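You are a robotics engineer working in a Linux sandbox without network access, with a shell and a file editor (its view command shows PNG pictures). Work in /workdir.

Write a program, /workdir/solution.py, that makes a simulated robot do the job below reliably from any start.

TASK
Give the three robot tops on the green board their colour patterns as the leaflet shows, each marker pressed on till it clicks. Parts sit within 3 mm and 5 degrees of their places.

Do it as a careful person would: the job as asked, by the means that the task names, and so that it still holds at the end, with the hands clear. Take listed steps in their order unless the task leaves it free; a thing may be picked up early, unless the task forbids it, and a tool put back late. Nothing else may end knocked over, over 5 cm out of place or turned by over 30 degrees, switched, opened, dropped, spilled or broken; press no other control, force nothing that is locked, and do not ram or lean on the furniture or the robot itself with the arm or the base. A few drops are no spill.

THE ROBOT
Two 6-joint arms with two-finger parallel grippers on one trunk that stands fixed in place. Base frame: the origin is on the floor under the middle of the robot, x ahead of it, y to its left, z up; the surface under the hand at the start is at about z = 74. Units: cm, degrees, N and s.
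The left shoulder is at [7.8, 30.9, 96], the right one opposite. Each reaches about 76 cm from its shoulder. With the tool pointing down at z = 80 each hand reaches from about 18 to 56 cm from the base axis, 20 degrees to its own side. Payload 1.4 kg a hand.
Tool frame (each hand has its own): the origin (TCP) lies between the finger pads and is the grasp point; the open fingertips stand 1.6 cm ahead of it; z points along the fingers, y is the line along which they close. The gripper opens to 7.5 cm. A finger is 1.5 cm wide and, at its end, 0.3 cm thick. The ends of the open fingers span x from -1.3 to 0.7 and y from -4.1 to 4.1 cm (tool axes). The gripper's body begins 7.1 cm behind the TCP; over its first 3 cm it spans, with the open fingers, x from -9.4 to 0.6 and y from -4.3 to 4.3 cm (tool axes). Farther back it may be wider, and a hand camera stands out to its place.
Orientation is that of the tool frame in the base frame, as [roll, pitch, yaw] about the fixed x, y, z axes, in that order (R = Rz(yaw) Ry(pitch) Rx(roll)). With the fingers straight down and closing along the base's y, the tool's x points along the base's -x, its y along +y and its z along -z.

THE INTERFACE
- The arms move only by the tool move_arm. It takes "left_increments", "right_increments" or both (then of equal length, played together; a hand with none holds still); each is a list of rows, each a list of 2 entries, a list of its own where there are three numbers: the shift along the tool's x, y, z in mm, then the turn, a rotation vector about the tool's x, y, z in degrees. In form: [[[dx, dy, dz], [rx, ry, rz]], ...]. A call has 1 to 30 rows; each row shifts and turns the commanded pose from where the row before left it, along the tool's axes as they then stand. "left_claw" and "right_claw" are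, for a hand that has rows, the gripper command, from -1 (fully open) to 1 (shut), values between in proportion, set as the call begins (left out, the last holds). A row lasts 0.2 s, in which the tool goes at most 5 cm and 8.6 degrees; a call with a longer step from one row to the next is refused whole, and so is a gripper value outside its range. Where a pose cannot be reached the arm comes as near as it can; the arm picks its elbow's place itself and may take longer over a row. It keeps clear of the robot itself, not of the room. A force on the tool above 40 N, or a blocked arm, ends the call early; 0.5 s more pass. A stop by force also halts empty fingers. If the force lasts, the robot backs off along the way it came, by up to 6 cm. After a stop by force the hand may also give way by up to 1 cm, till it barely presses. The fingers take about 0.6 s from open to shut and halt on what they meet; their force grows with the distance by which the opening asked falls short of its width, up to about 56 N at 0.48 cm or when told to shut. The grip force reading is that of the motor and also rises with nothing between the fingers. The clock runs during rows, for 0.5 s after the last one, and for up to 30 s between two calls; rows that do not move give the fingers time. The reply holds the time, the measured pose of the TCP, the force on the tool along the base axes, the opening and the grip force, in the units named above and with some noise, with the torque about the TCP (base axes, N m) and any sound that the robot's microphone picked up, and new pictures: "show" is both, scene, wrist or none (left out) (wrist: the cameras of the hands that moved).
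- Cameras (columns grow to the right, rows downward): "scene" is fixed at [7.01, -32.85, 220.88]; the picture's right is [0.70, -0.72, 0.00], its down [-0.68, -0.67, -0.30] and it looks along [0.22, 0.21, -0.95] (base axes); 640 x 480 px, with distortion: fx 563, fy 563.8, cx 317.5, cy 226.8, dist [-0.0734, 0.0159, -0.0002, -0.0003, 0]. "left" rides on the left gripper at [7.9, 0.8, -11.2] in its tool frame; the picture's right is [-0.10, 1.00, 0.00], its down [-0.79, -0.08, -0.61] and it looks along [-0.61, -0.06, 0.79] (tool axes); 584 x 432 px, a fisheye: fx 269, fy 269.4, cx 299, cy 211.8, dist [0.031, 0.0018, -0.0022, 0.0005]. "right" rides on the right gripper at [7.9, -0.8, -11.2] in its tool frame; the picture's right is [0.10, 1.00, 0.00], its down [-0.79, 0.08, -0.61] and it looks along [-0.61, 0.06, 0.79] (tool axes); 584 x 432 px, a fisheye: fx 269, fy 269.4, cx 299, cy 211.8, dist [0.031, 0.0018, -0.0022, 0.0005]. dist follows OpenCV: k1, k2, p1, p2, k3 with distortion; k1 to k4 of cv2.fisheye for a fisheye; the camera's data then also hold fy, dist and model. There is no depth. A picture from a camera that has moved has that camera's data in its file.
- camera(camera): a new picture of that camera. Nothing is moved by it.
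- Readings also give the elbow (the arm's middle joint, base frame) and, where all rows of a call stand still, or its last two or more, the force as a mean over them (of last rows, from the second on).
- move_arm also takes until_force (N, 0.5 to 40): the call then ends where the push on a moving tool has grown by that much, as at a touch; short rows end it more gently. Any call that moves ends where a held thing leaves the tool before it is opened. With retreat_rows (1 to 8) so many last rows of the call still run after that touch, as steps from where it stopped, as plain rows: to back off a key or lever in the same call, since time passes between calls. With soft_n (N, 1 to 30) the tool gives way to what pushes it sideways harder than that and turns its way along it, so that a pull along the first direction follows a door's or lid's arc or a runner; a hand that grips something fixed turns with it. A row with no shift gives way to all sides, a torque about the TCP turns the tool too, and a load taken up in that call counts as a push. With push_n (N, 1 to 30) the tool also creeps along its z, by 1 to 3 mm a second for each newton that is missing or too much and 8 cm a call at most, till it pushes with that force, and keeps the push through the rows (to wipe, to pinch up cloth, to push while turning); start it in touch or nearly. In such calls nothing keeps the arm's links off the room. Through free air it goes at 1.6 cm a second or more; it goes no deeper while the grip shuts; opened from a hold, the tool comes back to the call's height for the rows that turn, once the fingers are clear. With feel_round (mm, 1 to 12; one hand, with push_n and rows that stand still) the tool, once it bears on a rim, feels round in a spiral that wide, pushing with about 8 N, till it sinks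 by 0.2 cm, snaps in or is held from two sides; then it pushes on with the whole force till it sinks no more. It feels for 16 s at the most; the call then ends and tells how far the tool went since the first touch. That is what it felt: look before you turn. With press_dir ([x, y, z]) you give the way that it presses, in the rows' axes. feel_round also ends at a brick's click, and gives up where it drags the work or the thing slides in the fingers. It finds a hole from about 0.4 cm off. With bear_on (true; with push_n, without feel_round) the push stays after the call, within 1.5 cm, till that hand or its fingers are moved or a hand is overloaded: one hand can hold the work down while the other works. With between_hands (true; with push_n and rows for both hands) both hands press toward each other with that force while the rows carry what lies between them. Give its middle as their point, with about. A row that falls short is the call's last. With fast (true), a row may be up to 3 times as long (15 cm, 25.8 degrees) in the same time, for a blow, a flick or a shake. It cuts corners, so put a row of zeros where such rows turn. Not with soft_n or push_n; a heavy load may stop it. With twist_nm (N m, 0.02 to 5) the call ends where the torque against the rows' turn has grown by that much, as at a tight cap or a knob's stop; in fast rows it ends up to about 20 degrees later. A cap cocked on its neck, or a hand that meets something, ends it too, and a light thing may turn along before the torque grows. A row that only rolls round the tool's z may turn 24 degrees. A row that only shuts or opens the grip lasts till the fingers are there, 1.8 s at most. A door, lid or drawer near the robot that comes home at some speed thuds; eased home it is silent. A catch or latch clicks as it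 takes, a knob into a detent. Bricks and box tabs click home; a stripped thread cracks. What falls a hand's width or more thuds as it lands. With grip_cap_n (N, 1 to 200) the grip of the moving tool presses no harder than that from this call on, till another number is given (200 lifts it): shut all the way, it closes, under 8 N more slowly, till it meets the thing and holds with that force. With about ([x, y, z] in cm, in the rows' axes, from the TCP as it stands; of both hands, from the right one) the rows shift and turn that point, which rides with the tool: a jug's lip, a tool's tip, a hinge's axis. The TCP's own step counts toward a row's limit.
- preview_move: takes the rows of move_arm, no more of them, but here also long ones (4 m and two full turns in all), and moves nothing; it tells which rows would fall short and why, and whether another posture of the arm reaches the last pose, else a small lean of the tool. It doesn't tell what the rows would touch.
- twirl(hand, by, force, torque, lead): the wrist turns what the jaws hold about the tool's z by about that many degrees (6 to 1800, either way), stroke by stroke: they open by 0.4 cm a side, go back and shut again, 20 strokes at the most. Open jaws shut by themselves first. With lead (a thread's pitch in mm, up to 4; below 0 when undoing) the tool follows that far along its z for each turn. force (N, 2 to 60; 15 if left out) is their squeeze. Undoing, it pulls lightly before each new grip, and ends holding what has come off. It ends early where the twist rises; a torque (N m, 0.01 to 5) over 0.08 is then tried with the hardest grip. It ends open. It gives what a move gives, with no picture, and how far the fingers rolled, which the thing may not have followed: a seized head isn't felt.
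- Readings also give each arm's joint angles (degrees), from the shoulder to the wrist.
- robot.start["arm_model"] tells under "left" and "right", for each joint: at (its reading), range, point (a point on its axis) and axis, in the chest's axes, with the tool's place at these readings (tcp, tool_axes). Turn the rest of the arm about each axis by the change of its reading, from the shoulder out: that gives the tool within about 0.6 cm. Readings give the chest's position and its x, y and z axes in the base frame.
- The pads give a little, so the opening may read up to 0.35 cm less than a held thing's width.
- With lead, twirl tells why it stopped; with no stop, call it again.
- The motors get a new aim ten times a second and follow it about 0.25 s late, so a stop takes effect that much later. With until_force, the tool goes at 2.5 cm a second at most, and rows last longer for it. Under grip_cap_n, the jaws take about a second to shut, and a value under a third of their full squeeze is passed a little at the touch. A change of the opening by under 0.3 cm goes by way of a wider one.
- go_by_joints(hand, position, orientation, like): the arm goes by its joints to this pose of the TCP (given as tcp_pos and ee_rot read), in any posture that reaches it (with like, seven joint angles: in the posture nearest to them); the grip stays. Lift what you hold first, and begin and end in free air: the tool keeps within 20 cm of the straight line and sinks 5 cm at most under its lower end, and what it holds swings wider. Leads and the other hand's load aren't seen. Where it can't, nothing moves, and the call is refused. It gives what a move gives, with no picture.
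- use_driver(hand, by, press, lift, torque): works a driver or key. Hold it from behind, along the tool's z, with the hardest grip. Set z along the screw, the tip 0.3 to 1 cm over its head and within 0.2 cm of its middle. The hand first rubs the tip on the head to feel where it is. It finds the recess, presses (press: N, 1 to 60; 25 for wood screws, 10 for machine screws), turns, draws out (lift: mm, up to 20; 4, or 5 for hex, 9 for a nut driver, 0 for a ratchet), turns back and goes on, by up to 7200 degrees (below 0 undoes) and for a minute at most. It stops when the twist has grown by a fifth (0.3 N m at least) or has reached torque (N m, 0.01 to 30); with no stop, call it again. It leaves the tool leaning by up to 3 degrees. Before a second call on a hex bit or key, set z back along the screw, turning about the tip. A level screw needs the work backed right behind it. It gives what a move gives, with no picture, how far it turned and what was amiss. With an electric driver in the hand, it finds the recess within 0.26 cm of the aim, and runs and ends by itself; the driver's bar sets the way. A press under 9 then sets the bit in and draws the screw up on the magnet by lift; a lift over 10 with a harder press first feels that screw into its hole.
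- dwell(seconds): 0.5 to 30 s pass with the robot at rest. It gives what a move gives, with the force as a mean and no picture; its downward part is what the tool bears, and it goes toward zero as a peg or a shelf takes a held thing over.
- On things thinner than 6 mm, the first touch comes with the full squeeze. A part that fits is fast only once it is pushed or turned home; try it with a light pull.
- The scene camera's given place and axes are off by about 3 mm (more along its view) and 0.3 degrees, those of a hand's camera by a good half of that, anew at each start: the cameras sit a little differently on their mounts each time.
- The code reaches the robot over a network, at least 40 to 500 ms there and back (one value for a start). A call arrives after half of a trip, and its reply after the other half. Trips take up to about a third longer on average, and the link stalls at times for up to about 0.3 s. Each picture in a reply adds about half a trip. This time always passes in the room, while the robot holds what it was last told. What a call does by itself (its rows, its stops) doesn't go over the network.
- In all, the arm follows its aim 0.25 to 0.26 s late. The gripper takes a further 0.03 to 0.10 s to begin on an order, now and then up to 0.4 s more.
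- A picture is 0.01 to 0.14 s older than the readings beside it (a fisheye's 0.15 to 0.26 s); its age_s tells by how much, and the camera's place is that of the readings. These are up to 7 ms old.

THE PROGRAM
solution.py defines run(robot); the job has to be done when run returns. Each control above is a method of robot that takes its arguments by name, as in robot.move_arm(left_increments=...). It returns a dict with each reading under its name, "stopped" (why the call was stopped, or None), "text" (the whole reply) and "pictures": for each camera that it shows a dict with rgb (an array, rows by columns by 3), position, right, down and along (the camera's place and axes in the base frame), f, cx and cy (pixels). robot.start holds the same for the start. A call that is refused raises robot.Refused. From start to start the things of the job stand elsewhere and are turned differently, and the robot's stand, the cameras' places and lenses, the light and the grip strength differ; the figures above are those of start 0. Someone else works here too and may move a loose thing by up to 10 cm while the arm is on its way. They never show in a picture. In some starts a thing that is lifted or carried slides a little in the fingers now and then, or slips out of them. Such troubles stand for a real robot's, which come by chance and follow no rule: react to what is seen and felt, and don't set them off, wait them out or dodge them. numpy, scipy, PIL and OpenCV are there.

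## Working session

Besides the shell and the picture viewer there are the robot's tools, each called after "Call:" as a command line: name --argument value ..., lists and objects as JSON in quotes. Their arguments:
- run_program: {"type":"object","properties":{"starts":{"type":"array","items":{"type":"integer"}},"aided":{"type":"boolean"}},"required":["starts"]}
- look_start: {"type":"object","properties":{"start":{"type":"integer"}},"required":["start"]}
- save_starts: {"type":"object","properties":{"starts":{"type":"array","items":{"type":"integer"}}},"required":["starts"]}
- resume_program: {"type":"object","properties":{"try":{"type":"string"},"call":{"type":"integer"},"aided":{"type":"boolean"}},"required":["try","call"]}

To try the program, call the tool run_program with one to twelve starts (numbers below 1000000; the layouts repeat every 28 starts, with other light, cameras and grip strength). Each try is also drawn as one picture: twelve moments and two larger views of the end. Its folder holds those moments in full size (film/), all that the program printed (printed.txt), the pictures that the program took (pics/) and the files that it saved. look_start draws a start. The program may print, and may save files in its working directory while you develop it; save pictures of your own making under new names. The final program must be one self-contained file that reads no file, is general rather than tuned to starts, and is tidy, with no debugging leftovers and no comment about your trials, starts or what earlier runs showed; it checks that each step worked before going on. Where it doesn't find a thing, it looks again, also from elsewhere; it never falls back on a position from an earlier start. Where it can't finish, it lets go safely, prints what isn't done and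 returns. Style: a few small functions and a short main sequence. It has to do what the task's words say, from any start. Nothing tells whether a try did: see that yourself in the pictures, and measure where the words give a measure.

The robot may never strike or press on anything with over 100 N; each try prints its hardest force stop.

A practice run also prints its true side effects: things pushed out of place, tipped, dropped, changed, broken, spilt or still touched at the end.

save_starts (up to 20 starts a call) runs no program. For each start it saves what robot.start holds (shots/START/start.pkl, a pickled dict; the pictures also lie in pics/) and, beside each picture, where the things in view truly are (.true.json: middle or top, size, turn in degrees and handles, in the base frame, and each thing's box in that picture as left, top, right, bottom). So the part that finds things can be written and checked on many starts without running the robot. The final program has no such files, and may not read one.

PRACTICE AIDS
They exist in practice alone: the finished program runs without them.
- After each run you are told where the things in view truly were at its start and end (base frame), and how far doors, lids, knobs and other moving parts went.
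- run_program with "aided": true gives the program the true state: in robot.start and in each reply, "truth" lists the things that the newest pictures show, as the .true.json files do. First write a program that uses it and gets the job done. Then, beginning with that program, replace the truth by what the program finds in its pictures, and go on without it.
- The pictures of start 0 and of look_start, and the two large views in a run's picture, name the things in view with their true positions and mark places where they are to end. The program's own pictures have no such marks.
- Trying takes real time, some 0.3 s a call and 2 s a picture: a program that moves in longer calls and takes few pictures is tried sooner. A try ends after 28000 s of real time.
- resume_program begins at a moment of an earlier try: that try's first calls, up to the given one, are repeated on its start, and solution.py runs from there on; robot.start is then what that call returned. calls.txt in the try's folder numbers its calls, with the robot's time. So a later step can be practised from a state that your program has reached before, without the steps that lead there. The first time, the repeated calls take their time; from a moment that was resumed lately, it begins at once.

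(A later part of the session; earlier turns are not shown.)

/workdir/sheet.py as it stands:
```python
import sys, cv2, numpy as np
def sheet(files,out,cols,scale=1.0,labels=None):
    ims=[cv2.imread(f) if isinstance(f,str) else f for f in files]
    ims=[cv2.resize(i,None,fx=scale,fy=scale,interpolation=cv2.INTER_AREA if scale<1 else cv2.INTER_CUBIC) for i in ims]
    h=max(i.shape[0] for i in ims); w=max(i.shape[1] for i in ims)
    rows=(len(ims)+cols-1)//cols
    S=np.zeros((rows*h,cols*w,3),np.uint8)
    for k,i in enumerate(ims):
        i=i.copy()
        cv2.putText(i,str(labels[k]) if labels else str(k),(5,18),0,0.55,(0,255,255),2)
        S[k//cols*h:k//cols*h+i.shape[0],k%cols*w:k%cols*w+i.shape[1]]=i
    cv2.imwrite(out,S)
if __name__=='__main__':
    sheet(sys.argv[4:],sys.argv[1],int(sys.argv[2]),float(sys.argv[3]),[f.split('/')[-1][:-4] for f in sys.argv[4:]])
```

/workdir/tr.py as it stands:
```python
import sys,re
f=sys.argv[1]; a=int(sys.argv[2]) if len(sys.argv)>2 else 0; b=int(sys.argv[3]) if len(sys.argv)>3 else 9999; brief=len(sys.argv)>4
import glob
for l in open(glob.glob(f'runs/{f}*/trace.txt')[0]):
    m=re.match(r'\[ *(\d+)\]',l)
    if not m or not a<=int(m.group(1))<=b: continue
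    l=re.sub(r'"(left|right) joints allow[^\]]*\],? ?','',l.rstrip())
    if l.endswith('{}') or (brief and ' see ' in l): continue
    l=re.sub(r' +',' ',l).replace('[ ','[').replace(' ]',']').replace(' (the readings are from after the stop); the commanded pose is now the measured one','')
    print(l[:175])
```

```bash
cd /workdir && python tr.py 010_start2 198 208; python tr.py 010_start2 245 275; python tr.py 010_start2 438 458
```

```text
[198] pick right green [32.27 -27.89 74.48] tilt 30 t=164.8
[199] see r fix 8 shown 6 jump 0.51 w 5.83 m [32.44 -27.87 74.42] e 0.16 off [-1.19 -0.25 3.07] F [0.66, -0.81, 2.06] true [31.7, -27.6, 74.5] 0
[200] see r fix 9 shown 6 jump 0.19 w 5.83 m [32.33 -27.89 74.43] e 0.15 off [-0.78 -0.14 0.97] F [-0.43, -0.94, 2.42] true [31.7, -27.6, 74.5] 0
[201] see r fix 9 shown 6 jump 0.18 w 5.83 m [32.27 -27.89 74.44] e 0.14 off [0.49 -0.11 1.75] F [-0.14, -0.92, -2.62] true [31.7, -27.6, 74.5] 0
[202] see r fix 7 shown 4 jump 0.10 w 5.8 m [32.25 -27.87 74.43] e 0.16 off [-0.46 -0.05 0.28] F [-4.46, -1.81, 13.04] true [31.7, -27.6, 74.5] 0
[203] see r fix 7 shown 4 jump 0.09 w 5.79 m [32.22 -27.84 74.44] e 0.16 off [-0.47 -0.08 0.3] F [-8.9, -0.66, 15.14] true [31.7, -27.6, 74.5] 0
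[204] see r fix 8 shown 4 jump 0.03 w 5.79 m [32.19 -27.87 74.44] e 0.16 off [-0.45 -0.05 0.29] F [-9.61, -1.38, 15.91] true [31.7, -27.6, 74.5] 0
[205] !! {'stopped': 'stopped in row 1 (right hand): the force on the tool passed its limit at 40 N', }
[205] PRINT Trying again: stopped in row 1 (right hand): the force on the tool passed its limit at 40 N.
[205] set_down
[208] PRINT Trying again: the marker is not between the fingers.
[208] search {'green': 1, 'pink': 0, 'blue': 0, 'yellow': 0}
[245] pick left green [35.73 -2.19 74.46] tilt 12 t=519.6
[246] see l fix 10 shown 3 jump 1.25 w 5.79 m [35.7 -1.97 74.45] e 0.11 off [1.1 -0.56 2.84] F [-0.64, 0.35, 2.06] true [35.1, -1.9, 74.5] 0
[247] see l fix 8 shown 3 jump 0.11 w 5.79 m [35.69 -1.97 74.45] e 0.12 off [0.58 0.18 1.39] F [-0.02, -0.41, 2.26] true [35.1, -1.9, 74.5] 0
[248] see l fix 8 shown 3 jump 0.11 w 5.79 m [35.67 -1.98 74.46] e 0.12 off [0.13 0.57 1.09] F [2.92, -2.95, -1.32] true [35.1, -1.9, 74.5] 0
[249] see l fix 8 shown 3 jump 0.07 w 5.79 m [35.67 -1.98 74.46] e 0.12 off [0.13 0.57 1.12] F [0.31, 0.08, -2.21] true [35.1, -1.9, 74.5] 0
[250] see l fix 8 shown 3 jump 0.11 w 5.79 m [35.62 -2.05 74.46] e 0.12 off [0.39 0.35 0.02] F [-0.51, 1.38, 6.87] true [35.1, -1.9, 74.5] 0
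[251] see l fix 8 shown 3 jump 0.01 w 5.79 m [35.61 -2.09 74.47] e 0.12 off [0.38 0.37 0.04] F [-0.26, 1.39, 5.62] true [35.1, -1.9, 74.5] 0
[252] see l fix 8 shown 3 jump 0.05 w 5.79 m [35.6 -2.1 74.47] e 0.12 off [0.37 0.38 0.05] F [4.11, -3.12, 0.49] true [35.1, -1.9, 74.5] 0
[253] see l fix 7 shown 2 jump 0.05 w 3.87 held [0.21 -0.23 1.31] t 12.2 sc 0.976 off [35.85 -1.92 74.6] F [3.88, -3.35, 0.13] true [35.3, -1.8, 74.5] 0
[253] fit near left of the middle top [47.02 11.17 76.4]
[254] see l fix 17 shown 3 jump 0.20 w 3.87 held [0.23 -0.24 1.28] t 12.2 sc 0.979 off [0.75 0.89 2.92] F [-0.61, 0.3, 1.41] true [47.1, 12.3, 79.3] 0
[255] see l fix 13 shown 3 jump 0.13 w 3.87 held [0.23 -0.24 1.3] t 12.2 sc 0.979 off [0.52 0.46 0.71] F [-0.48, 0.83, 1.83] true [46.8, 11.9, 77.1] 0
[256] see l fix 14 shown 3 jump 0.04 w 3.87 held [0.23 -0.24 1.29] t 12.2 sc 0.979 off [-0.04 0.49 0.7] F [4.24, -1.09, -1.52] true [46.3, 11.9, 77.1] 1
[257] see l fix 14 shown 3 jump 0.05 w 3.87 held [0.23 -0.24 1.3] t 12.2 sc 0.979 off [0.02 0.39 0.7] F [4.97, -1.63, -1.19] true [46.3, 11.8, 77.1] 1
[259] see l fix 14 shown 2 jump 0.29 w 3.87 held [0.22 -0.23 1.31] t 12.2 sc 0.979 off [0.13 0.34 0.58] F [-3.53, 1.21, 6.08] true [46.4, 11.8, 77.0] 1
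[260] see l fix 14 shown 2 jump 0.20 w 3.87 held [0.25 -0.24 1.26] t 12.2 sc 0.978 off [0.11 0.34 0.61] F [2.71, -1.22, 2.04] true [46.5, 11.8, 77.0] 1
[261] see l fix 14 shown 3 jump 0.05 w 3.87 held [0.24 -0.23 1.28] t 12.2 sc 0.979 off [0.29 0.29 0.6] F [-5.94, 3.07, 3.56] true [46.6, 11.7, 77.0] 1
[262] see l fix 14 shown 3 jump 0.08 w 3.87 held [0.22 -0.24 1.3] t 12.2 sc 0.979 off [0.17 0.37 0.58] F [6.1, -2.44, -1.01] true [46.5, 11.8, 77.0] 1
[263] see l fix 14 shown 2 jump 0.04 w 3.87 held [0.2 -0.24 1.34] t 9.1 sc 0.979 off [0.07 0.4 0.56] F [5.79, -2.35, -1.49] true [46.3, 11.9, 77.0] 1
[264] see l fix 14 shown 3 jump 0.04 w 3.87 held [0.23 -0.24 1.3] t 9.1 sc 0.979 off [-0.24 0.48 0.61] F [5.38, -2.73, -1.77] true [46.0, 11.9, 77.0] 1
[266] see l fix 14 shown 4 jump 0.27 w 3.87 held [0.2 -0.24 1.34] t 9.1 sc 0.979 off [-0.26 0.44 0.56] F [-1.38, 0.04, 6.61] true [46.0, 11.9, 77.0] 1
[267] see l fix 14 shown 3 jump 0.09 w 3.87 held [0.24 -0.24 1.28] t 9.1 sc 0.977 off [0.03 0.35 0.62] F [-7.32, 3.69, 3.77] true [46.4, 11.8, 77.0] 2
[268] see l fix 14 shown 4 jump 0.09 w 3.87 held [0.25 -0.24 1.27] t 9.1 sc 0.978 off [0.09 0.33 0.62] F [-6.26, 3.06, 3.56] true [46.4, 11.8, 77.0] 2
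[269] see l fix 14 shown 3 jump 0.05 w 3.87 held [0.23 -0.24 1.3] t 9.1 sc 0.979 off [0.04 0.5 0.59] F [6.15, -2.64, -1.18] true [46.4, 11.9, 77.0] 1
[270] see l fix 14 shown 3 jump 0.10 w 3.87 held [0.21 -0.24 1.34] t 9.1 sc 0.979 off [0.08 0.49 0.56] F [6.21, -2.71, -1.27] true [46.4, 11.9, 77.0] 1
[271] see l fix 14 shown 3 jump 0.01 w 3.87 held [0.23 -0.24 1.3] t 9.1 sc 0.979 off [-0.08 0.35 0.59] F [6.32, -2.88, -1.43] true [46.2, 11.8, 77.0] 1
[273] see l fix 14 shown 2 jump 0.32 w 3.87 held [0.22 -0.23 1.31] t 9.1 sc 0.979 off [-0.06 0.32 0.57] F [-2.58, 0.32, 5.58] true [46.3, 11.8, 77.0] 1
[274] see l fix 14 shown 3 jump 0.21 w 3.87 held [0.22 -0.24 1.31] t 9.1 sc 0.978 off [0.02 0.3 0.59] F [-7.13, 3.21, 3.76] true [46.3, 11.7, 77.0] 2
[275] see l fix 14 shown 3 jump 0.11 w 3.87 held [0.24 -0.23 1.26] t 9.1 sc 0.977 off [0.07 0.28 0.62] F [-6.63, 3.38, 3.57] true [46.4, 11.7, 77.0] 2
[438] see l fix 11 shown 5 jump 0.09 w 5.2
[438] pick left green [35.7 10.23 74.46] tilt 12 t=1181.5
[439] see l fix 9 shown 1 jump 0.25 w 5.81 m [35.72 10.26 74.44] e 0.12 off [0.05 0.69 2.84] F [-0.04, -0.09, 2.08] true [35.0, 10.4, 74.5] 0
[440] see l fix 7 shown 2 jump 0.14 w 5.81 m [35.64 10.11 74.45] e 0.13 off [-0.03 0.72 1.01] F [0.62, 0.44, 1.98] true [35.0, 10.4, 74.5] 0
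[441] see l fix 5 shown 1 jump 0.09 w 5.81 m [35.68 10.17 74.44] e 0.14 off [0.26 0.35 1.22] F [0.82, 0.23, -2.35] true [35.0, 10.4, 74.5] 0
[442] !! {'stopped': 'stopped in row 4 (left hand): the force on the tool passed its limit at 40 N', }
[442] PRINT Trying again: stopped in row 4 (left hand): the force on the tool passed its limit at 40 N.
[442] pick left green [35.68 10.17 74.44] tilt 5 t=1192.6
[445] see l fix 8 shown 2 jump 0.13 w 5.81 m [35.76 10.13 74.46] e 0.12 off [-0.63 -0.02 3.63] F [0.4, 0.43, 1.89] true [35.0, 10.4, 74.5] 0
[446] see l fix 7 shown 2 jump 0.07 w 5.81 m [35.7 10.16 74.46] e 0.12 off [0.19 -0.42 1.91] F [-2.12, 1.26, 1.72] true [35.0, 10.4, 74.5] 0
[447] see l fix 5 shown 1 jump 0.15 w 5.81 m [35.68 10.16 74.46] e 0.13 off [-0.67 0.34 1.23] F [-0.89, 0.25, 1.66] true [35.0, 10.4, 74.5] 0
[448] see l fix 6 shown 2 jump 0.07 w 5.81 m [35.67 10.18 74.46] e 0.12 off [-0.34 0.23 1.28] F [-3.75, 1.7, 0.99] true [35.0, 10.4, 74.5] 0
[449] see l fix 7 shown 3 jump 0.08 w 5.76 m [35.65 10.19 74.46] e 0.11 off [-0.39 0.27 0.04] F [0.32, -0.71, 4.59] true [35.0, 10.4, 74.5] 0
[450] see l fix 6 shown 2 jump 0.06 w 5.76 m [35.65 10.18 74.46] e 0.12 off [-0.4 0.28 0.07] F [-4.5, 1.88, 3.12] true [35.0, 10.4, 74.5] 0
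[451] see l fix 6 shown 2 jump 0.04 w 5.8 m [35.66 10.17 74.46] e 0.12 off [-0.38 0.26 0.08] F [-4.21, 3.52, 2.81] true [35.0, 10.4, 74.5] 0
[452] see l fix 5 shown 1 jump 0.05 w 3.86 held [-0.25 -0.22 1.35] t 4.3 sc 0.982 off [35.47 9.97 74.55] F [-2.88, 2.26, 2.29] true [34.8, 10.2, 74.5] 0
[452] fit near left of the middle top [47.02 11.17 76.4]
[453] see l fix 16 shown 4 jump 0.37 w 3.86 held [-0.22 -0.23 1.33] t 4.3 sc 0.982 off [-0.27 0.35 2.57] F [-2.33, 1.22, 1.11] true [46.0, 11.8, 79.0] 0
[454] see l fix 14 shown 2 jump 0.14 w 3.86 held [-0.21 -0.24 1.31] t 4.3 sc 0.982 off [0.05 0.01 1.45] F [-4.65, 2.23, 1.24] true [46.3, 11.5, 77.8] 0
[456] see l fix 13 shown 3 jump 0.07 w 3.86 held [-0.27 -0.25 1.39] t 4.3 sc 0.982 off [0.02 -0.01 0.02] F [1.16, -0.58, 2.55] true [46.3, 11.5, 76.5] 0
[457] !! {'heard': 'snap'}
[457] see l fix 13 shown 2 jump 0.03 w 3.86 held [-0.25 -0.23 1.34] t 4.3 sc 0.982 off [0.02 0.04 -0.03] F [0.01, 0.46, 4.56] true [46.3, 11.5, 76.4] 0
[457] let_go
```

```bash
cd /workdir && python sheet.py tmp/s.png 3 1.0 runs/010_start2/pics/{057_left,066_left,173_left,260_left,567_left}.png runs/010_start18/pics/{066_left,025_left,026_right,070_left}.png 2>&1 | tail -1; ls runs/010_start18/pics | grep png | head -30 | tr '\n' ' '
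```

```text
000_left.png 000_right.png 000_scene.png 002_left.png 004_left.png 007_right.png 008_right.png 011_left.png 013_left.png 014_left.png 015_left.png 017_left.png 018_left.png 020_left.png 021_left.png 022_left.png 025_left.png 026_left.png 028_left.png 029_left.png 033_left.png 036_right.png 039_left.png 040_left.png 042_left.png 043_left.png 044_left.png 046_left.png 048_left.png 050_left.png 
```

```bash
cd /workdir && wc -l src/*.py dev.py && cat build.sh && cat src/a_geometry.py src/b_vision.py
```

```text
   83 src/a_geometry.py
  145 src/b_vision.py
  171 src/c_arm.py
  258 src/d_world.py
  108 src/e_plan.py
  176 src/f_work.py
   49 dev.py
  990 total
#!/bin/sh
cd /workdir
cat src/a_geometry.py src/b_vision.py src/c_arm.py src/d_world.py src/e_plan.py src/f_work.py > core.py
if [ "$1" = final ]; then cp core.py solution.py; else cat core.py dev.py > solution.py; fi
python -c "import solution"
"""Press the colour markers onto the three robot tops, as the leaflet shows.

Each wrist picture is matched against the studs and markers, which gives the arm's true
pose. All aiming is done in that measured pose. Units: cm, degrees, N.
"""
from dataclasses import dataclass
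from itertools import product

import cv2
import numpy as np
from scipy.ndimage import map_coordinates
from scipy.optimize import least_squares
from scipy.spatial.transform import Rotation

# The leaflet's steps in their order, each as: centre, far left, far right, near left, near right.
PATTERNS = {
    "left": ("blue", "green", "pink", "pink", "green"),
    "middle": ("yellow", "pink", "green", "green", "green"),
    "right": ("blue", "pink", "pink", "green", "pink"),
}
# Studs in the board's frame (x away from the robot, y to the left), in the same order.
STUDS = np.array([(x, y + top) for top in (18.3, 0.0, -18.3) for x, y in
                  ((0, 0), (5.477, 3.5), (5.477, -3.5), (-3.5, 5.477), (-3.5, -5.477))])
BOARD_HALF = np.array([10.0, 28.0])
RADIUS = {"green": 2.0, "pink": 2.0, "blue": 2.5, "yellow": 2.5}
TABLE_Z = 74.0
LOOSE_Z = TABLE_Z + 0.5      # middle of a marker that lies on the table
STUD_Z = TABLE_Z + 2.22      # middle of a stud
SEATED_Z = TABLE_Z + 2.4     # middle of a marker that is home
PERCHED_Z = TABLE_Z + 3.0    # middle of a marker that stands on the tip of a stud
UP = np.array([0.0, 0.0, 1.0])


# ---------------------------------------------------------------- geometry

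def turn(vector):
    """Rotation matrix of a rotation vector in degrees."""
    return cv2.Rodrigues(np.radians(np.asarray(vector, float)))[0]


def pose(position, rotation=np.eye(3)):
    matrix = np.eye(4)
    matrix[:3, :3], matrix[:3, 3] = rotation, position
    return matrix


def apply(matrix, points):
    return np.asarray(points) @ matrix[:3, :3].T + matrix[:3, 3]


def unit(vectors):
    return vectors / np.linalg.norm(vectors, axis=-1, keepdims=True)


def attitude(yaw, tilt):
    """Tool axes with a level closing line; the fingers lean by tilt towards the heading yaw."""
    return turn([0, 0, yaw]) @ turn([0, -tilt, 0]) @ np.diag([-1.0, 1.0, -1.0])


def forward(joints, base):
    """Tool pose at the joint angles: waist, shoulder, elbow, wrist pitch, swing and roll."""
    waist, shoulder, elbow, pitch, swing, roll = joints
    return (pose(base, turn([0, 0, waist])) @ pose([2, 0, 0], turn([0, shoulder, 0]))
            @ pose([0, 0, 26.4], turn([0, elbow - 90, 0])) @ pose([24.5, 0, 6], turn([0, pitch, 0]))
            @ pose([7.4, 0, 0], turn([0, 0, swing - 90]) @ turn([roll, 0, 0]))
            @ pose([16.63, 0, -4.4], turn([0, 90, 0])))


def inverse(tool, base):
    """Joint angles for a tool pose; beyond its reach the arm is stretched towards it."""
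    wrist = apply(tool, [-4.4, 0, -16.63]) - base
    waist = np.degrees(np.arctan2(wrist[1], wrist[0]))
    wrist, x, z = np.array([wrist, tool[:3, 0], tool[:3, 2]]) @ turn([0, 0, waist])
    dip = np.arctan2(-z[2], z[0])
    out, high = wrist[0] - 2 - 7.4 * np.cos(dip), wrist[2] + 7.4 * np.sin(dip)
    upper, fore = 26.4, np.hypot(24.5, 6)
    span = np.clip(np.hypot(out, high), 2.0, upper + fore - 1e-6)
    shoulder = np.arctan2(out, high) - np.arccos((span**2 + upper**2 - fore**2) / (2 * span * upper))
    elbow = np.arccos((span**2 - upper**2 - fore**2) / (2 * upper * fore)) + np.arctan2(6, 24.5)
    unrolled = np.array([-np.sin(dip), 0, -np.cos(dip)])
    roll = np.arctan2(np.cross(unrolled, x) @ z, unrolled @ x)
    rest = [shoulder, elbow, dip + np.pi / 2 - shoulder - elbow, np.arccos(np.clip(-z[1], -1, 1)), roll]
    return np.r_[waist, np.degrees(rest)]


# ---------------------------------------------------------------- pictures

HUES = {"green": (100, 150, 0.0), "pink": (310, 350, 0.58),
        "blue": (212, 245, 0.52), "yellow": (34, 65, 0.85)}       # hue range, least saturation
CONTRAST = {"green": (-1, 1, -1), "pink": (1, -1.6, 1), "blue": (-0.5, -0.5, 1), "yellow": (0.3, 0.7, -1.3)}


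@dataclass
class Sighting:
    """A stud or a marker in the camera's frame; the distance is judged from its size."""
    kind: str
    ray: np.ndarray
    distance: float
    pixels: float        # apparent radius

    @property
    def error(self):
        return self.distance * (0.008 + 0.35 / self.pixels)


class Picture:
    """A fisheye picture of a wrist camera and what is found in it."""

    def __init__(self, data):
        self.rgb = data["rgb"].astype(np.float32)
        self.focal = np.array([data["f"], data["fy"]])
        self.middle = np.array([data["cx"], data["cy"]])
        self.lens = [*data["dist"][::-1], 1.0]
        axes = np.c_[data["right"], data["down"], data["along"]]
        self.pose = pose(data["position"], Rotation.from_matrix(axes).as_matrix())
        self.outlines = {colour: self._outlines(colour, mask) for colour, mask in self._masks().items()}

    def rays(self, pixels):
        flat = (np.reshape(pixels, (-1, 2)) - self.middle) / self.focal
        bent = angle = np.maximum(np.linalg.norm(flat, axis=1), 1e-9)
        for _ in range(6):
            angle = bent / np.polyval(self.lens, angle**2)
        return np.c_[flat * (np.sin(angle) / bent)[:, None], np.cos(angle)]

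    def project(self, points):
        off = np.maximum(np.hypot(points[:, 0], points[:, 1]), 1e-9)
        angle = np.arctan2(off, points[:, 2])
        return points[:, :2] * (angle * np.polyval(self.lens, angle**2) / off)[:, None] * self.focal + self.middle

    def _masks(self):
        smooth = cv2.GaussianBlur(self.rgb, (0, 0), 0.8)
        hue, saturation, value = cv2.split(cv2.cvtColor(smooth, cv2.COLOR_RGB2HSV))
        masks = {colour: (hue > low) & (hue < high) & (saturation > least) & (value > 28)
                 for colour, (low, high, least) in HUES.items()}
        masks["green"] &= smooth[..., 1] > 1.68 * (smooth[..., 0] + smooth[..., 2]) + 1   # purer than the board
        return {colour: cv2.morphologyEx(mask.astype(np.uint8), cv2.MORPH_OPEN, np.ones((3, 3)))
                for colour, mask in masks.items()}

    def _outlines(self, colour, mask):
        """Rays through the sub-pixel edge of each patch of a colour."""
        score = cv2.GaussianBlur(self.rgb @ np.float32(CONTRAST[colour]), (0, 0), 0.6)
        steps, found = np.arange(-3, 4.01, 0.25), []
        for contour in cv2.findContours(mask, cv2.RETR_EXTERNAL, cv2.CHAIN_APPROX_NONE)[0]:
            if cv2.contourArea(contour) < 30:
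                continue
            points = contour[:, 0].astype(float)
            along = np.roll(points, -2, 0) - np.roll(points, 2, 0)
            normal = unit(np.c_[-along[:, 1], along[:, 0]] + 1e-6)
            probe = points[:, None] + steps[:, None] * normal[:, None]
            profile = map_coordinates(score, [probe[..., 1], probe[..., 0]], order=1, mode="nearest")
            drop = profile[:, :-4] - profile[:, 4:]
            weight = np.clip(drop - 0.5 * drop.max(1, keepdims=True), 0, None) + 1e-6
            edge = points + normal * (weight @ steps[2:-2] / weight.sum(1) + 0.2)[:, None]
            keep = (points > 2).all(1) & (points < np.array(mask.shape[::-1]) - 3).all(1) & (drop.max(1) > 4)
            if keep.sum() >= max(16, 0.5 * len(keep)):
                found.append(self.rays(edge[keep]))
        return found

    def miss(self, rays, centre, normal, radius, either_rim=True):
        """Pixels by which rays pass outside a marker's silhouette, or its upper rim if that is nearer."""
        sink = np.minimum(rays @ normal, -0.03)
        flat, middle = rays - np.outer(rays @ normal, normal), centre - (centre @ normal) * normal
        top, bottom = (centre @ normal + 0.5) / sink, (centre @ normal - 0.5) / sink

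        def gap(reach):
            aside = flat * reach[:, None] - middle
            size = np.maximum(np.linalg.norm(aside, axis=1), 1e-9)
            slant = np.hypot(1, (aside * rays).sum(1) / size / sink)
            return self.focal[0] * (size - radius) / slant / np.abs(reach)

        outer = gap(np.clip(flat @ middle / np.maximum((flat**2).sum(1), 1e-9), top, bottom))
        upper = gap(top) if either_rim else outer
        return np.where(np.abs(outer) < np.abs(upper), outer, upper)

    def markers(self, normal):
        """The patches that have the shape of a marker whose axis is normal."""
        found = []
        for colour, outlines in self.outlines.items():
            for rays in outlines:
                radius, ray = RADIUS[colour], unit(rays.mean(0))
                centre = ray * radius / np.sin(np.percentile(np.arccos(np.clip(rays @ ray, -1, 1)), 92))
                if ray @ normal > -0.06 or np.linalg.norm(centre) > 75:
                    continue
                for either_rim, loss in ((False, "soft_l1"), (True, "cauchy")):
                    fit = least_squares(lambda c: self.miss(rays, c, normal, radius, either_rim), centre,
                                        loss=loss, f_scale=0.5, max_nfev=12)
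                    centre = fit.x
                distance = np.linalg.norm(centre)
                pixels, on_edge = self.focal[0] * radius / distance, np.abs(fit.fun) < 1.0
                if on_edge.mean() > 0.62 and on_edge.sum() > 2.6 * pixels:
                    found.append(Sighting(colour, centre / distance, distance, pixels))
        return found

    def track(self, colour, centre, normal, axis):
        """Centre of a marker near the given one and its turn about axis; None if it isn't there."""
        radius, rays = RADIUS[colour], np.vstack([np.zeros((0, 3))] + self.outlines[colour])
        rays = rays[rays @ unit(centre) > np.cos(1.7 * radius / np.linalg.norm(centre))]
        if len(rays) < 60:
            return None
        x = np.r_[centre, 0.0]
        for either_rim, loss in ((False, "soft_l1"), (True, "cauchy")):
            fit = least_squares(lambda x: self.miss(rays, x[:3], turn(x[3] * axis) @ normal, radius, either_rim), x,
                                loss=loss, f_scale=0.5, x_scale=[1, 1, 1, 20], max_nfev=25)
            x = fit.x
        return (x[:3], x[3]) if (np.abs(fit.fun) < 1.0).sum() > 90 else None

    def studs(self):
        """Small white spots on black."""
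        grey, least, most = self.rgb.mean(2), self.rgb.min(2), self.rgb.max(2)
        ground = cv2.morphologyEx(cv2.GaussianBlur(grey, (0, 0), 1), cv2.MORPH_OPEN, np.ones((37, 37)))
        white = (least > 1.6 * ground + 22) & (least > 0.55 * most)
        _, labels, stats, _ = cv2.connectedComponentsWithStats(white.astype(np.uint8))
        found = []
        for label, (x, y, w, h, area) in enumerate(stats):
            inside = min(x, y, grey.shape[1] - x - w, grey.shape[0] - y - h) >= 5
            if not (inside and 5 <= area <= 900 and area > 0.5 * w * h and max(w, h) < 1.9 * min(w, h)):
                continue
            window = np.s_[y - 5:y + h + 5, x - 5:x + w + 5]
            away = cv2.distanceTransform((labels[window] != label).astype(np.uint8), cv2.DIST_L2, 3)
            ring, patch = (away > 2.5) & (away < 4.5), grey[window]
            top, base = np.percentile(patch[away == 0], 80), np.median(patch[ring])
            if base > 0.33 * top or np.percentile(most[window][ring], 70) > 0.55 * top:
                continue
            weight = np.clip(2.5 * (patch - base) / (top - base) - 0.4, 0, 1) * (away < 2.5)
            centre = (np.mgrid[window][::-1] * weight).sum((1, 2)) / weight.sum()
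            pixels = np.sqrt(weight.sum() / np.pi)
            found.append(Sighting("stud", self.rays(centre)[0], self.focal[0] * 0.57 / pixels, pixels))
        return found
```

```bash
cd /workdir && cat src/c_arm.py src/d_world.py
```

```text
# ---------------------------------------------------------------- the arm

LOW = np.array([-140.0, -85.0, 20.0, -85.0, 5.0, -115.0])       # usable joint ranges
HIGH = np.array([140.0, 115.0, 172.0, 86.0, 175.0, 115.0])
LAG = np.array([0.25, 1.25, 1.05, 0.9, 0.55, 0.55])             # by which friction holds a joint back
GIVE = np.array([0.3, 0.3, 0.3, 0.6, 0.6, 0.6])                 # scale from a joint's load to its yield
CARRY_Z = TABLE_Z + 8.0
STILL = [[0.0, 0.0, 0.0], [0.0, 0.0, 0.0]]


class Setback(Exception):
    """A step did not work; it is to be planned anew."""


@dataclass
class Held:
    """The marker between the fingers, in the tool's frame."""
    colour: str
    centre: np.ndarray
    normal: np.ndarray

    @property
    def tilt(self):
        """The tilt of the tool at which the marker is level."""
        return np.degrees(np.arctan2(-self.normal[0], -self.normal[2]))


class Arm:
    """One arm, steered in joint space. Its readings differ from the truth by offsets, and its
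    joints rest short of their command by a friction lag; both are learnt as it works."""

    def __init__(self, robot, name):
        self.robot, self.name = robot, name
        self.side = 1 if name == "left" else -1
        self.base = np.array([6.0, 30.0 * self.side, 96.0])
        self.offsets = self.trusted = np.zeros(6)
        self.lag = np.array([LAG, LAG])              # for falling and for rising joint angles
        self.scale = dict.fromkeys(RADIUS, 0.99)     # true distance of a marker over that judged by its size
        self.limit = 44.0                            # it swings round no farther ahead than this
        self.held, self.clicked, self.parked, self.in_step, self.fix = None, False, False, True, 0
        self.take(robot.start)
        self.command = self.reading
        self.mount = np.linalg.inv(self.reading) @ self.picture().pose

    def take(self, reply):
        self.reply = reply
        axes = Rotation.from_euler("xyz", reply[self.name + "_ee_rot"], degrees=True).as_matrix()
        self.reading = pose(reply[self.name + "_tcp_pos"], axes)
        self.joints = inverse(self.reading, self.base)
        self.width = reply[self.name + "_gripper_width"]
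        self.clicked |= "snap" in str(reply.get("heard")) or "click" in str(reply.get("heard"))

    def picture(self):
        return Picture(self.reply["pictures"][self.name])

    @property
    def tool(self):
        return forward(self.joints + self.offsets, self.base)

    @property
    def camera(self):
        return self.tool @ self.mount

    def joints_for(self, tool):
        return inverse(tool, self.base) - self.offsets

    def play(self, path, opening=None, rest=0, look=False):
        """Command a list of joint angles, a row for each (more where the step is too long)."""
        rows, options, self.parked = [], {}, False
        for joints in path:
            step = np.linalg.inv(self.command) @ forward(np.clip(joints, LOW - 2, HIGH + 2), self.base)
            spin = Rotation.from_matrix(step[:3, :3]).as_rotvec(degrees=True)
            parts = int(max(np.linalg.norm(step[:3, 3]) / 4.8, np.linalg.norm(spin) / 8.3)) + 1
            rows += [[(10 * step[:3, 3] @ turn(spin * k / parts) / parts).tolist(), (spin / parts).tolist()]
                     for k in range(parts)]
            self.command = self.command @ step
        rows += [STILL] * max(rest, 3 * look)
        if opening is not None:
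            options[self.name + "_claw"] = float(np.clip(1 - opening / 3.75, -1, 1))
        for first in range(0, len(rows), 30):
            if look and first + 30 >= len(rows):
                options["show"] = "wrist"
            self.take(self.robot.move_arm(**{self.name + "_increments": rows[first:first + 30]}, **options))
            if self.reply["stopped"]:
                self.command, self.in_step = self.reading, False
                raise Setback(self.reply["stopped"])

    def follow(self, tools, push=0.0, learn=False, **options):
        """Go through true tool poses, leading each joint by its lag; push is a force straight down."""
        aim, way, path = self.joints, np.zeros(6), []
        lead = np.clip(inverse(self.command, self.base) - self.joints, -self.lag[0], self.lag[1])
        levers = np.array([forward(aim + step, self.base)[2, 3] for step in np.eye(6)]) - self.reading[2, 3]
        for tool in tools:
            step = self.joints_for(tool) - aim
            moves = np.abs(step) > 0.05
            way, aim = np.where(moves, np.sign(step), way), aim + step * moves
            path.append(aim + np.select([way > 0, way < 0], [self.lag[1], -self.lag[0]], 0.6 * lead)
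                        - push * GIVE * levers)
        self.play(path, **options)
        if learn:
            short = way * (aim - self.joints)
            self.lag = np.clip(self.lag + 0.5 * short * [way < 0, way > 0], 0.2 * LAG, 1.9 * LAG)

    def shift(self, goal, stride=0.5, **options):
        """Go straight to a true tool pose nearby, about a stride to a row."""
        start = self.tool
        spin = Rotation.from_matrix(goal[:3, :3] @ start[:3, :3].T).as_rotvec(degrees=True)
        way = goal[:3, 3] - start[:3, 3]
        count = int(max(np.linalg.norm(way) / stride, np.linalg.norm(spin) / 4)) + 1
        parts = np.sin(np.arange(1, count + 1) / count * np.pi / 2)
        self.follow([pose(start[:3, 3] + t * way, turn(t * spin) @ start[:3, :3]) for t in parts], **options)

    def rise(self, height, **options):
        self.shift(pose(height * UP) @ self.tool, stride=1.0, **options)

    def polar(self, tool):
        """A pose as bearing and distance from the shoulder, height, heading and tilt."""
        x, y = tool[:2, 3] - self.base[:2]
        yaw = np.degrees(np.arctan2(-tool[0, 1], tool[1, 1]))
        bearing = np.degrees(np.arctan2(y, x))
        tilt = np.degrees(np.arctan2(-tool[2, 0], -tool[2, 2]))
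        return np.array([bearing, np.hypot(x, y), tool[2, 3], (yaw - bearing + 180) % 360 - 180, tilt])

    def travel(self, goal, **options):
        """Rise, draw back from the leaflet, swing round, reach out and come down to a true tool pose."""
        if not self.in_step:
            self.regain_command()
        self.offsets = self.trusted
        start, end = self.polar(self.tool), self.polar(goal)
        corners = np.array([start] * 3 + [end] * 3)
        corners[1:5, 2] = np.maximum(corners[1:5, 2], CARRY_Z)
        if abs(end[0] - start[0]) > 3:
            nearest_ahead = np.radians(np.clip(0, *sorted((start[0], end[0]))))
            corners[2:4, 1] = np.minimum(corners[2:4, 1], (self.limit - self.base[0]) / np.cos(nearest_ahead))
        tools = []
        for a, b in zip(corners, corners[1:]):
            change = np.abs(b - a)
            count = np.ceil(max(np.radians(change[0]) * max(a[1], b[1]) / 3.2, change[1] / 3.2, change[2] / 2.0,
                                (change[0] + change[3]) / 7.5, change[4] / 5))
            for bearing, distance, z, heading, tilt in np.linspace(a, b, int(count) + 1)[1:]:
                x, y, _ = self.base + turn([0, 0, bearing]) @ [distance, 0, 0]
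                tools.append(pose([x, y, z], attitude(bearing + heading, tilt)))
        self.follow(tools, **options)

    def regain_command(self):
        """After a stop the commanded pose is only roughly known: set it anew, in free air."""
        self.rise(max(CARRY_Z + 3 - self.tool[2, 3], 0.5), rest=2)
        reply, self.command, self.in_step = self.reply, self.reading, True
        self.take(self.robot.go_by_joints(hand=self.name, position=reply[self.name + "_tcp_pos"],
                                          orientation=reply[self.name + "_ee_rot"],
                                          like=reply[self.name + "_joint angles"]))

    def watch_held(self, picture):
        """Measure the held marker anew, since it may have slid or turned in the fingers."""
        held, to_camera = self.held, np.linalg.inv(self.mount)
        scale = self.scale[held.colour]
        fit = picture.track(held.colour, apply(to_camera, held.centre) / scale, to_camera[:3, :3] @ held.normal,
                            to_camera[:3, 1])
        if fit:
            held.centre = apply(self.mount, fit[0] * scale)
            if abs(fit[1]) > 3:
                held.normal = turn([0, fit[1], 0]) @ held.normal

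    def held_rests_at(self, z, trust):
        """The held marker's height is known, which tells how far it is from the camera."""
        eye, centre = self.camera[:3, 3], apply(self.tool, self.held.centre)
        ratio = 1 + trust * np.clip((z - eye[2]) / (centre[2] - eye[2]) - 1, -0.03, 0.03)
        self.scale[self.held.colour] = np.clip(self.scale[self.held.colour] * ratio, 0.96, 1.025)
        self.held.centre = apply(np.linalg.inv(self.tool), eye + ratio * (centre - eye))


# ---------------------------------------------------------------- the map of the table

# Places to look from (x, y, z, yaw, tilt), for the left arm.
BOARD_STATIONS = ((35, 6, 100, -12, 12), (38, 16, 97, -28, 16), (30, 0, 100, 0, 5),
                  (41, 4, 98, 5, 15), (30, 14, 102, 10, 0), (36, -6, 100, -25, 10))
SEARCH_STATIONS = ((28, 12, 97, -10, -5), (42, 12, 95, -10, 18), (45, 36, 96, 0, 26), (29, 42, 99, 10, 0))
CHANCE = np.random.default_rng(0)


@dataclass(eq=False)
class Marker:
    colour: str
    centre: np.ndarray
    error: float         # how well its place is known
    spurned: int = 0     # how often no grip was found for it


@dataclass(eq=False)
class Slot:
    name: str
    colour: str
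    stud: np.ndarray
    filled: bool = False

    @property
    def seat(self):
        return np.array([*self.stud[:2], SEATED_Z])


def on_plane(camera, rays, z):
    """Where rays of a camera meet the level plane at height z."""
    rays = rays @ camera[:3, :3].T
    return camera[:3, 3] + rays * ((z - camera[2, 3]) / np.minimum(rays[..., 2], -1e-3))[..., None]


def nudged(matrix, change):
    return pose(matrix[:3, 3] + change[:3], turn(change[3:]) @ matrix[:3, :3])


def camera_over_board(picture):
    """The camera's pose in the board's frame, if the picture shows the studs of all three tops."""
    rays = np.array([stud.ray for stud in picture.studs()]).reshape(-1, 3)
    seen, model = on_plane(picture.pose, rays, STUD_Z)[:, :2] @ [1, 1j], STUDS @ [1, 1j]
    guesses = []
    for a, b, k in product(seen, seen, range(10)):
        scale = (a - b) / (model[k] - model[k + 5])
        if abs(scale - 1) < 0.5:
            gaps = np.abs(seen[:, None] - (a + scale * (model - model[k]))).min(0)
            guesses.append((np.minimum(gaps, 2.0).sum(), a - scale * model[k], scale))
    if not guesses:
        return None
    _, middle, scale = min(guesses, key=lambda guess: guess[0])
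    camera = np.linalg.inv(pose([middle.real, middle.imag, 0], turn([0, 0, np.angle(scale, deg=True)]))) @ picture.pose
    gaps = np.abs(seen[:, None] - (middle + scale * model))
    points = np.c_[STUDS, np.full(len(STUDS), STUD_Z)]
    for gate in (2.0, 1.0, 0.4):
        near = gaps.min(0) < gate
        if near.sum() < 8:
            return None
        matched, start = rays[gaps.argmin(0)[near]], camera
        fit = least_squares(lambda x: 270 * (unit(apply(np.linalg.inv(nudged(start, x)), points[near])) - matched).ravel(),
                            np.zeros(6), loss="soft_l1")
        camera = nudged(start, fit.x)
        gaps = np.linalg.norm(on_plane(camera, rays, STUD_Z)[:, None] - points, axis=2)
    return camera if (gaps.min(0) < 0.4).sum() >= 12 else None


def calibrate(views):
    """The board's pose and the arms' joint offsets that agree with all (arm, joints, camera) views."""
    arms = list({arm.name: arm for arm, _, _ in views}.values())

    def board(x):
        return pose([x[0], x[1], 0], turn([0, 0, x[2]]))

    def misfit(x):
        errors = [x[3:] / 6]
        for arm, joints, camera in views:
            tool = forward(joints + x[3:].reshape(-1, 6)[arms.index(arm)], arm.base)
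            gap = np.linalg.inv(tool @ arm.mount) @ board(x) @ camera
            errors += [gap[:3, 3] / 0.3, Rotation.from_matrix(gap[:3, :3]).as_rotvec(degrees=True) / 0.5,
                       (tool - forward(joints, arm.base))[:3, 3] / 1.2]
        return np.concatenate(errors)

    x = least_squares(misfit, np.r_[45.0, np.zeros(2 + 6 * len(arms))]).x
    for arm, offsets in zip(arms, x[3:].reshape(-1, 6)):
        arm.offsets = arm.trusted = offsets
    return board(x)


class Table:
    """Where the studs and the loose markers are."""

    def __init__(self, board, arms):
        self.board, self.arms, self.loose = board, arms, []
        places = ("centre", "far left", "far right", "near left", "near right")
        wanted = [(f"{place} of the {top} top", colour)
                  for top, colours in PATTERNS.items() for place, colour in zip(places, colours)]
        self.slots = [Slot(name, colour, apply(board, [*stud, STUD_Z])) for (name, colour), stud in zip(wanted, STUDS)]

    def off_board(self, points):
        """Level distance of points from the board; below zero over it."""
        over = np.abs(apply(np.linalg.inv(self.board), points)[..., :2]) - BOARD_HALF
        return np.where(over.max(-1) > 0, np.linalg.norm(np.maximum(over, 0), axis=-1), over.max(-1))

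    def landmarks(self):
        marks = [(slot.colour, slot.seat, 0.05) if slot.filled else ("stud", slot.stud, 0.02) for slot in self.slots]
        marks += [(marker.colour, marker.centre, marker.error) for marker in self.loose]
        return [np.array(column) for column in zip(*marks)]

    def locate(self, arm, picture, sightings):
        """Correct the arm's offsets so that the sightings fall on the landmarks; tells how many do."""
        kinds, points, errors = self.landmarks()
        if not sightings:
            return 0
        rays = np.array([s.ray for s in sightings])
        distances, doubts = np.array([(s.distance, s.error / s.distance) for s in sightings]).T
        is_stud = np.array([s.kind == "stud" for s in sightings])
        alike = np.array([s.kind for s in sightings])[:, None] == kinds
        before, offsets = arm.offsets, arm.offsets

        def seen_from(offsets):
            return apply(np.linalg.inv(forward(arm.joints + offsets, arm.base) @ arm.mount), points)

        for gate in (3.0, 1.6, 0.7):
            local = seen_from(offsets)
            reach = np.linalg.norm(local, axis=1)
            gaps = np.linalg.norm(rays[:, None] * reach[:, None] - local, axis=2)
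            gaps[~alike | (np.abs(np.log(distances[:, None] / reach)) > np.where(is_stud, 0.4, 0.2)[:, None])] = 99
            mark = gaps.argmin(1)
            use = (gaps.min(1) < gate + errors[mark]) & (gaps.argmin(0)[mark] == np.arange(len(mark)))
            if not use.any():
                return 0
            mark = mark[use]
            spread = np.hypot(np.where(is_stud[use], 0.3, 0.5) / picture.focal[0], errors[mark] / reach[mark])
            depth = np.where(is_stud[use], 99, doubts[use])

            def misfit(x):
                local = seen_from(x)[mark]
                fits = np.r_[((unit(local) - rays[use]) / spread[:, None]).ravel(),
                             np.log(np.linalg.norm(local, axis=1) / distances[use]) / depth]
                return np.r_[fits / (1 + (fits / 2)**2)**0.25, (x - before) / 0.6]

            offsets = least_squares(misfit, offsets, max_nfev=10).x
        arm.offsets = offsets
        return int(use.sum())

    def lying(self, camera, sighting, fix):
        """The loose marker that a sighting stands for; None if no marker can lie there."""
        eye, ray = camera[:3, 3], camera[:3, :3] @ sighting.ray
        reach = (LOOSE_Z - eye[2]) / min(ray[2], -1e-3)
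        errors = np.array([(0.002 + 0.012 / max(fix, 0.5)**0.5) * reach / abs(ray[2]), sighting.error])
        on_table = abs(sighting.distance - reach) < max(2 * np.hypot(*errors), 3 * sighting.error)
        if on_table and self.off_board(eye + reach * ray) > 1.0:
            centre = eye + ray * np.average([reach, sighting.distance], weights=errors**-2)
            in_reach = np.hypot(centre[0] - 6, abs(centre[1]) - 30) < 75
            return Marker(sighting.kind, centre, (errors**-2).sum()**-0.5) if in_reach else None
        centre = eye + sighting.distance * ray
        seated = any(slot.filled and np.linalg.norm(slot.seat - centre) < 2 + 2 * sighting.error for slot in self.slots)
        on_board = self.off_board(centre) < 2.5 and abs(centre[2] - SEATED_Z) < 1.5 + sighting.error
        return Marker(sighting.kind, centre, sighting.error) if on_board and not seated else None

    def note(self, camera, sightings, fix):
        """Update the loose markers from a located picture; returns those that it shows."""
        shown, strays = [], []
        for fresh in filter(None, (self.lying(camera, sighting, fix) for sighting in sightings)):
            known = self.nearest(fresh, self.loose)
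            gap = np.linalg.norm(known.centre - fresh.centre) if known else np.inf
            if known and gap < max(3.0, 2 * (known.error + fresh.error)):
                if fresh.error < max(1.5 * known.error, 0.35) or gap > 3 * fresh.error:
                    known.centre, known.error = fresh.centre, fresh.error
                shown.append(known)
            elif fresh.error < 2.0:
                strays.append(fresh)
        for fresh in sorted(strays, key=lambda marker: marker.error):
            moved = self.nearest(fresh, [marker for marker in self.loose if marker not in shown])
            if self.missing(fresh.colour) > 0:
                self.loose.append(fresh)
                shown.append(fresh)
            elif moved and np.linalg.norm(moved.centre - fresh.centre) < 12:
                moved.centre, moved.error = fresh.centre, fresh.error
                shown.append(moved)
        return shown

    @staticmethod
    def nearest(marker, others):
        alike = [other for other in others if other.colour == marker.colour]
        return min(alike, key=lambda other: np.linalg.norm(other.centre - marker.centre), default=None)

    def missing(self, colour):
        """How many markers of a colour are not accounted for."""
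        held = [arm.held for arm in self.arms if arm.held]
        return (sum(slot.colour == colour and not slot.filled for slot in self.slots)
                - sum(marker.colour == colour for marker in self.loose + held))

    def observe(self, arm):
        """Take in the arm's newest picture; returns the loose markers that it shows."""
        picture = arm.picture()
        markers = picture.markers(arm.camera[2, :3])
        if arm.held:
            arm.watch_held(picture)
            markers = [s for s in markers if np.linalg.norm(apply(arm.mount, s.ray * s.distance) - arm.held.centre) > 2.5]
        arm.fix = self.locate(arm, picture, markers + picture.studs())
        if arm.fix >= 8:
            arm.trusted = arm.offsets
        return self.note(arm.camera, markers, arm.fix)


def station(arm, x, y, z, yaw, tilt):
    """A tool pose given for the left arm, mirrored for the right one."""
    return pose([x, y * arm.side, z], attitude(yaw * arm.side, tilt))


def park(arm):
    if not arm.parked:
        arm.travel(station(arm, 27, 46, 99, 38, 0))
        arm.parked = True


def call_up(arms, arm):
    """Make room for an arm to work."""
    for other in arms:
        if other is not arm:
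            park(other)


def find_board(arms):
    """Let each arm look at the board until it has seen all of it twice."""
    views = []
    for arm in arms:
        call_up(arms, arm)
        for place in BOARD_STATIONS:
            arm.travel(station(arm, *place), opening=0.5, look=True)
            picture = arm.picture()
            camera = camera_over_board(picture)
            if camera is not None:
                views.append((arm, arm.joints, camera, picture))
            if sum(view[0] is arm for view in views) == 2:
                break
    if not views:
        raise Setback("the board was not found")
    table = Table(calibrate([view[:3] for view in views]), arms)
    for arm in arms:
        arm.limit = table.board[0, 3] + 8
    for _, _, camera, picture in views:
        table.note(table.board @ camera, picture.markers(camera[2, :3]), 15)
    return table


def search(table):
    """Look over the table from changing places until all markers are accounted for."""
    for arm, place in product(table.arms[::-1], SEARCH_STATIONS):
        if not any(table.missing(colour) > 0 for colour in RADIUS):
            return
        call_up(table.arms, arm)
        arm.travel(station(arm, *(place + CHANCE.uniform(-1, 1, 5) * [3, 4, 2, 12, 4])), opening=0.5, look=True)
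        table.observe(arm)
```

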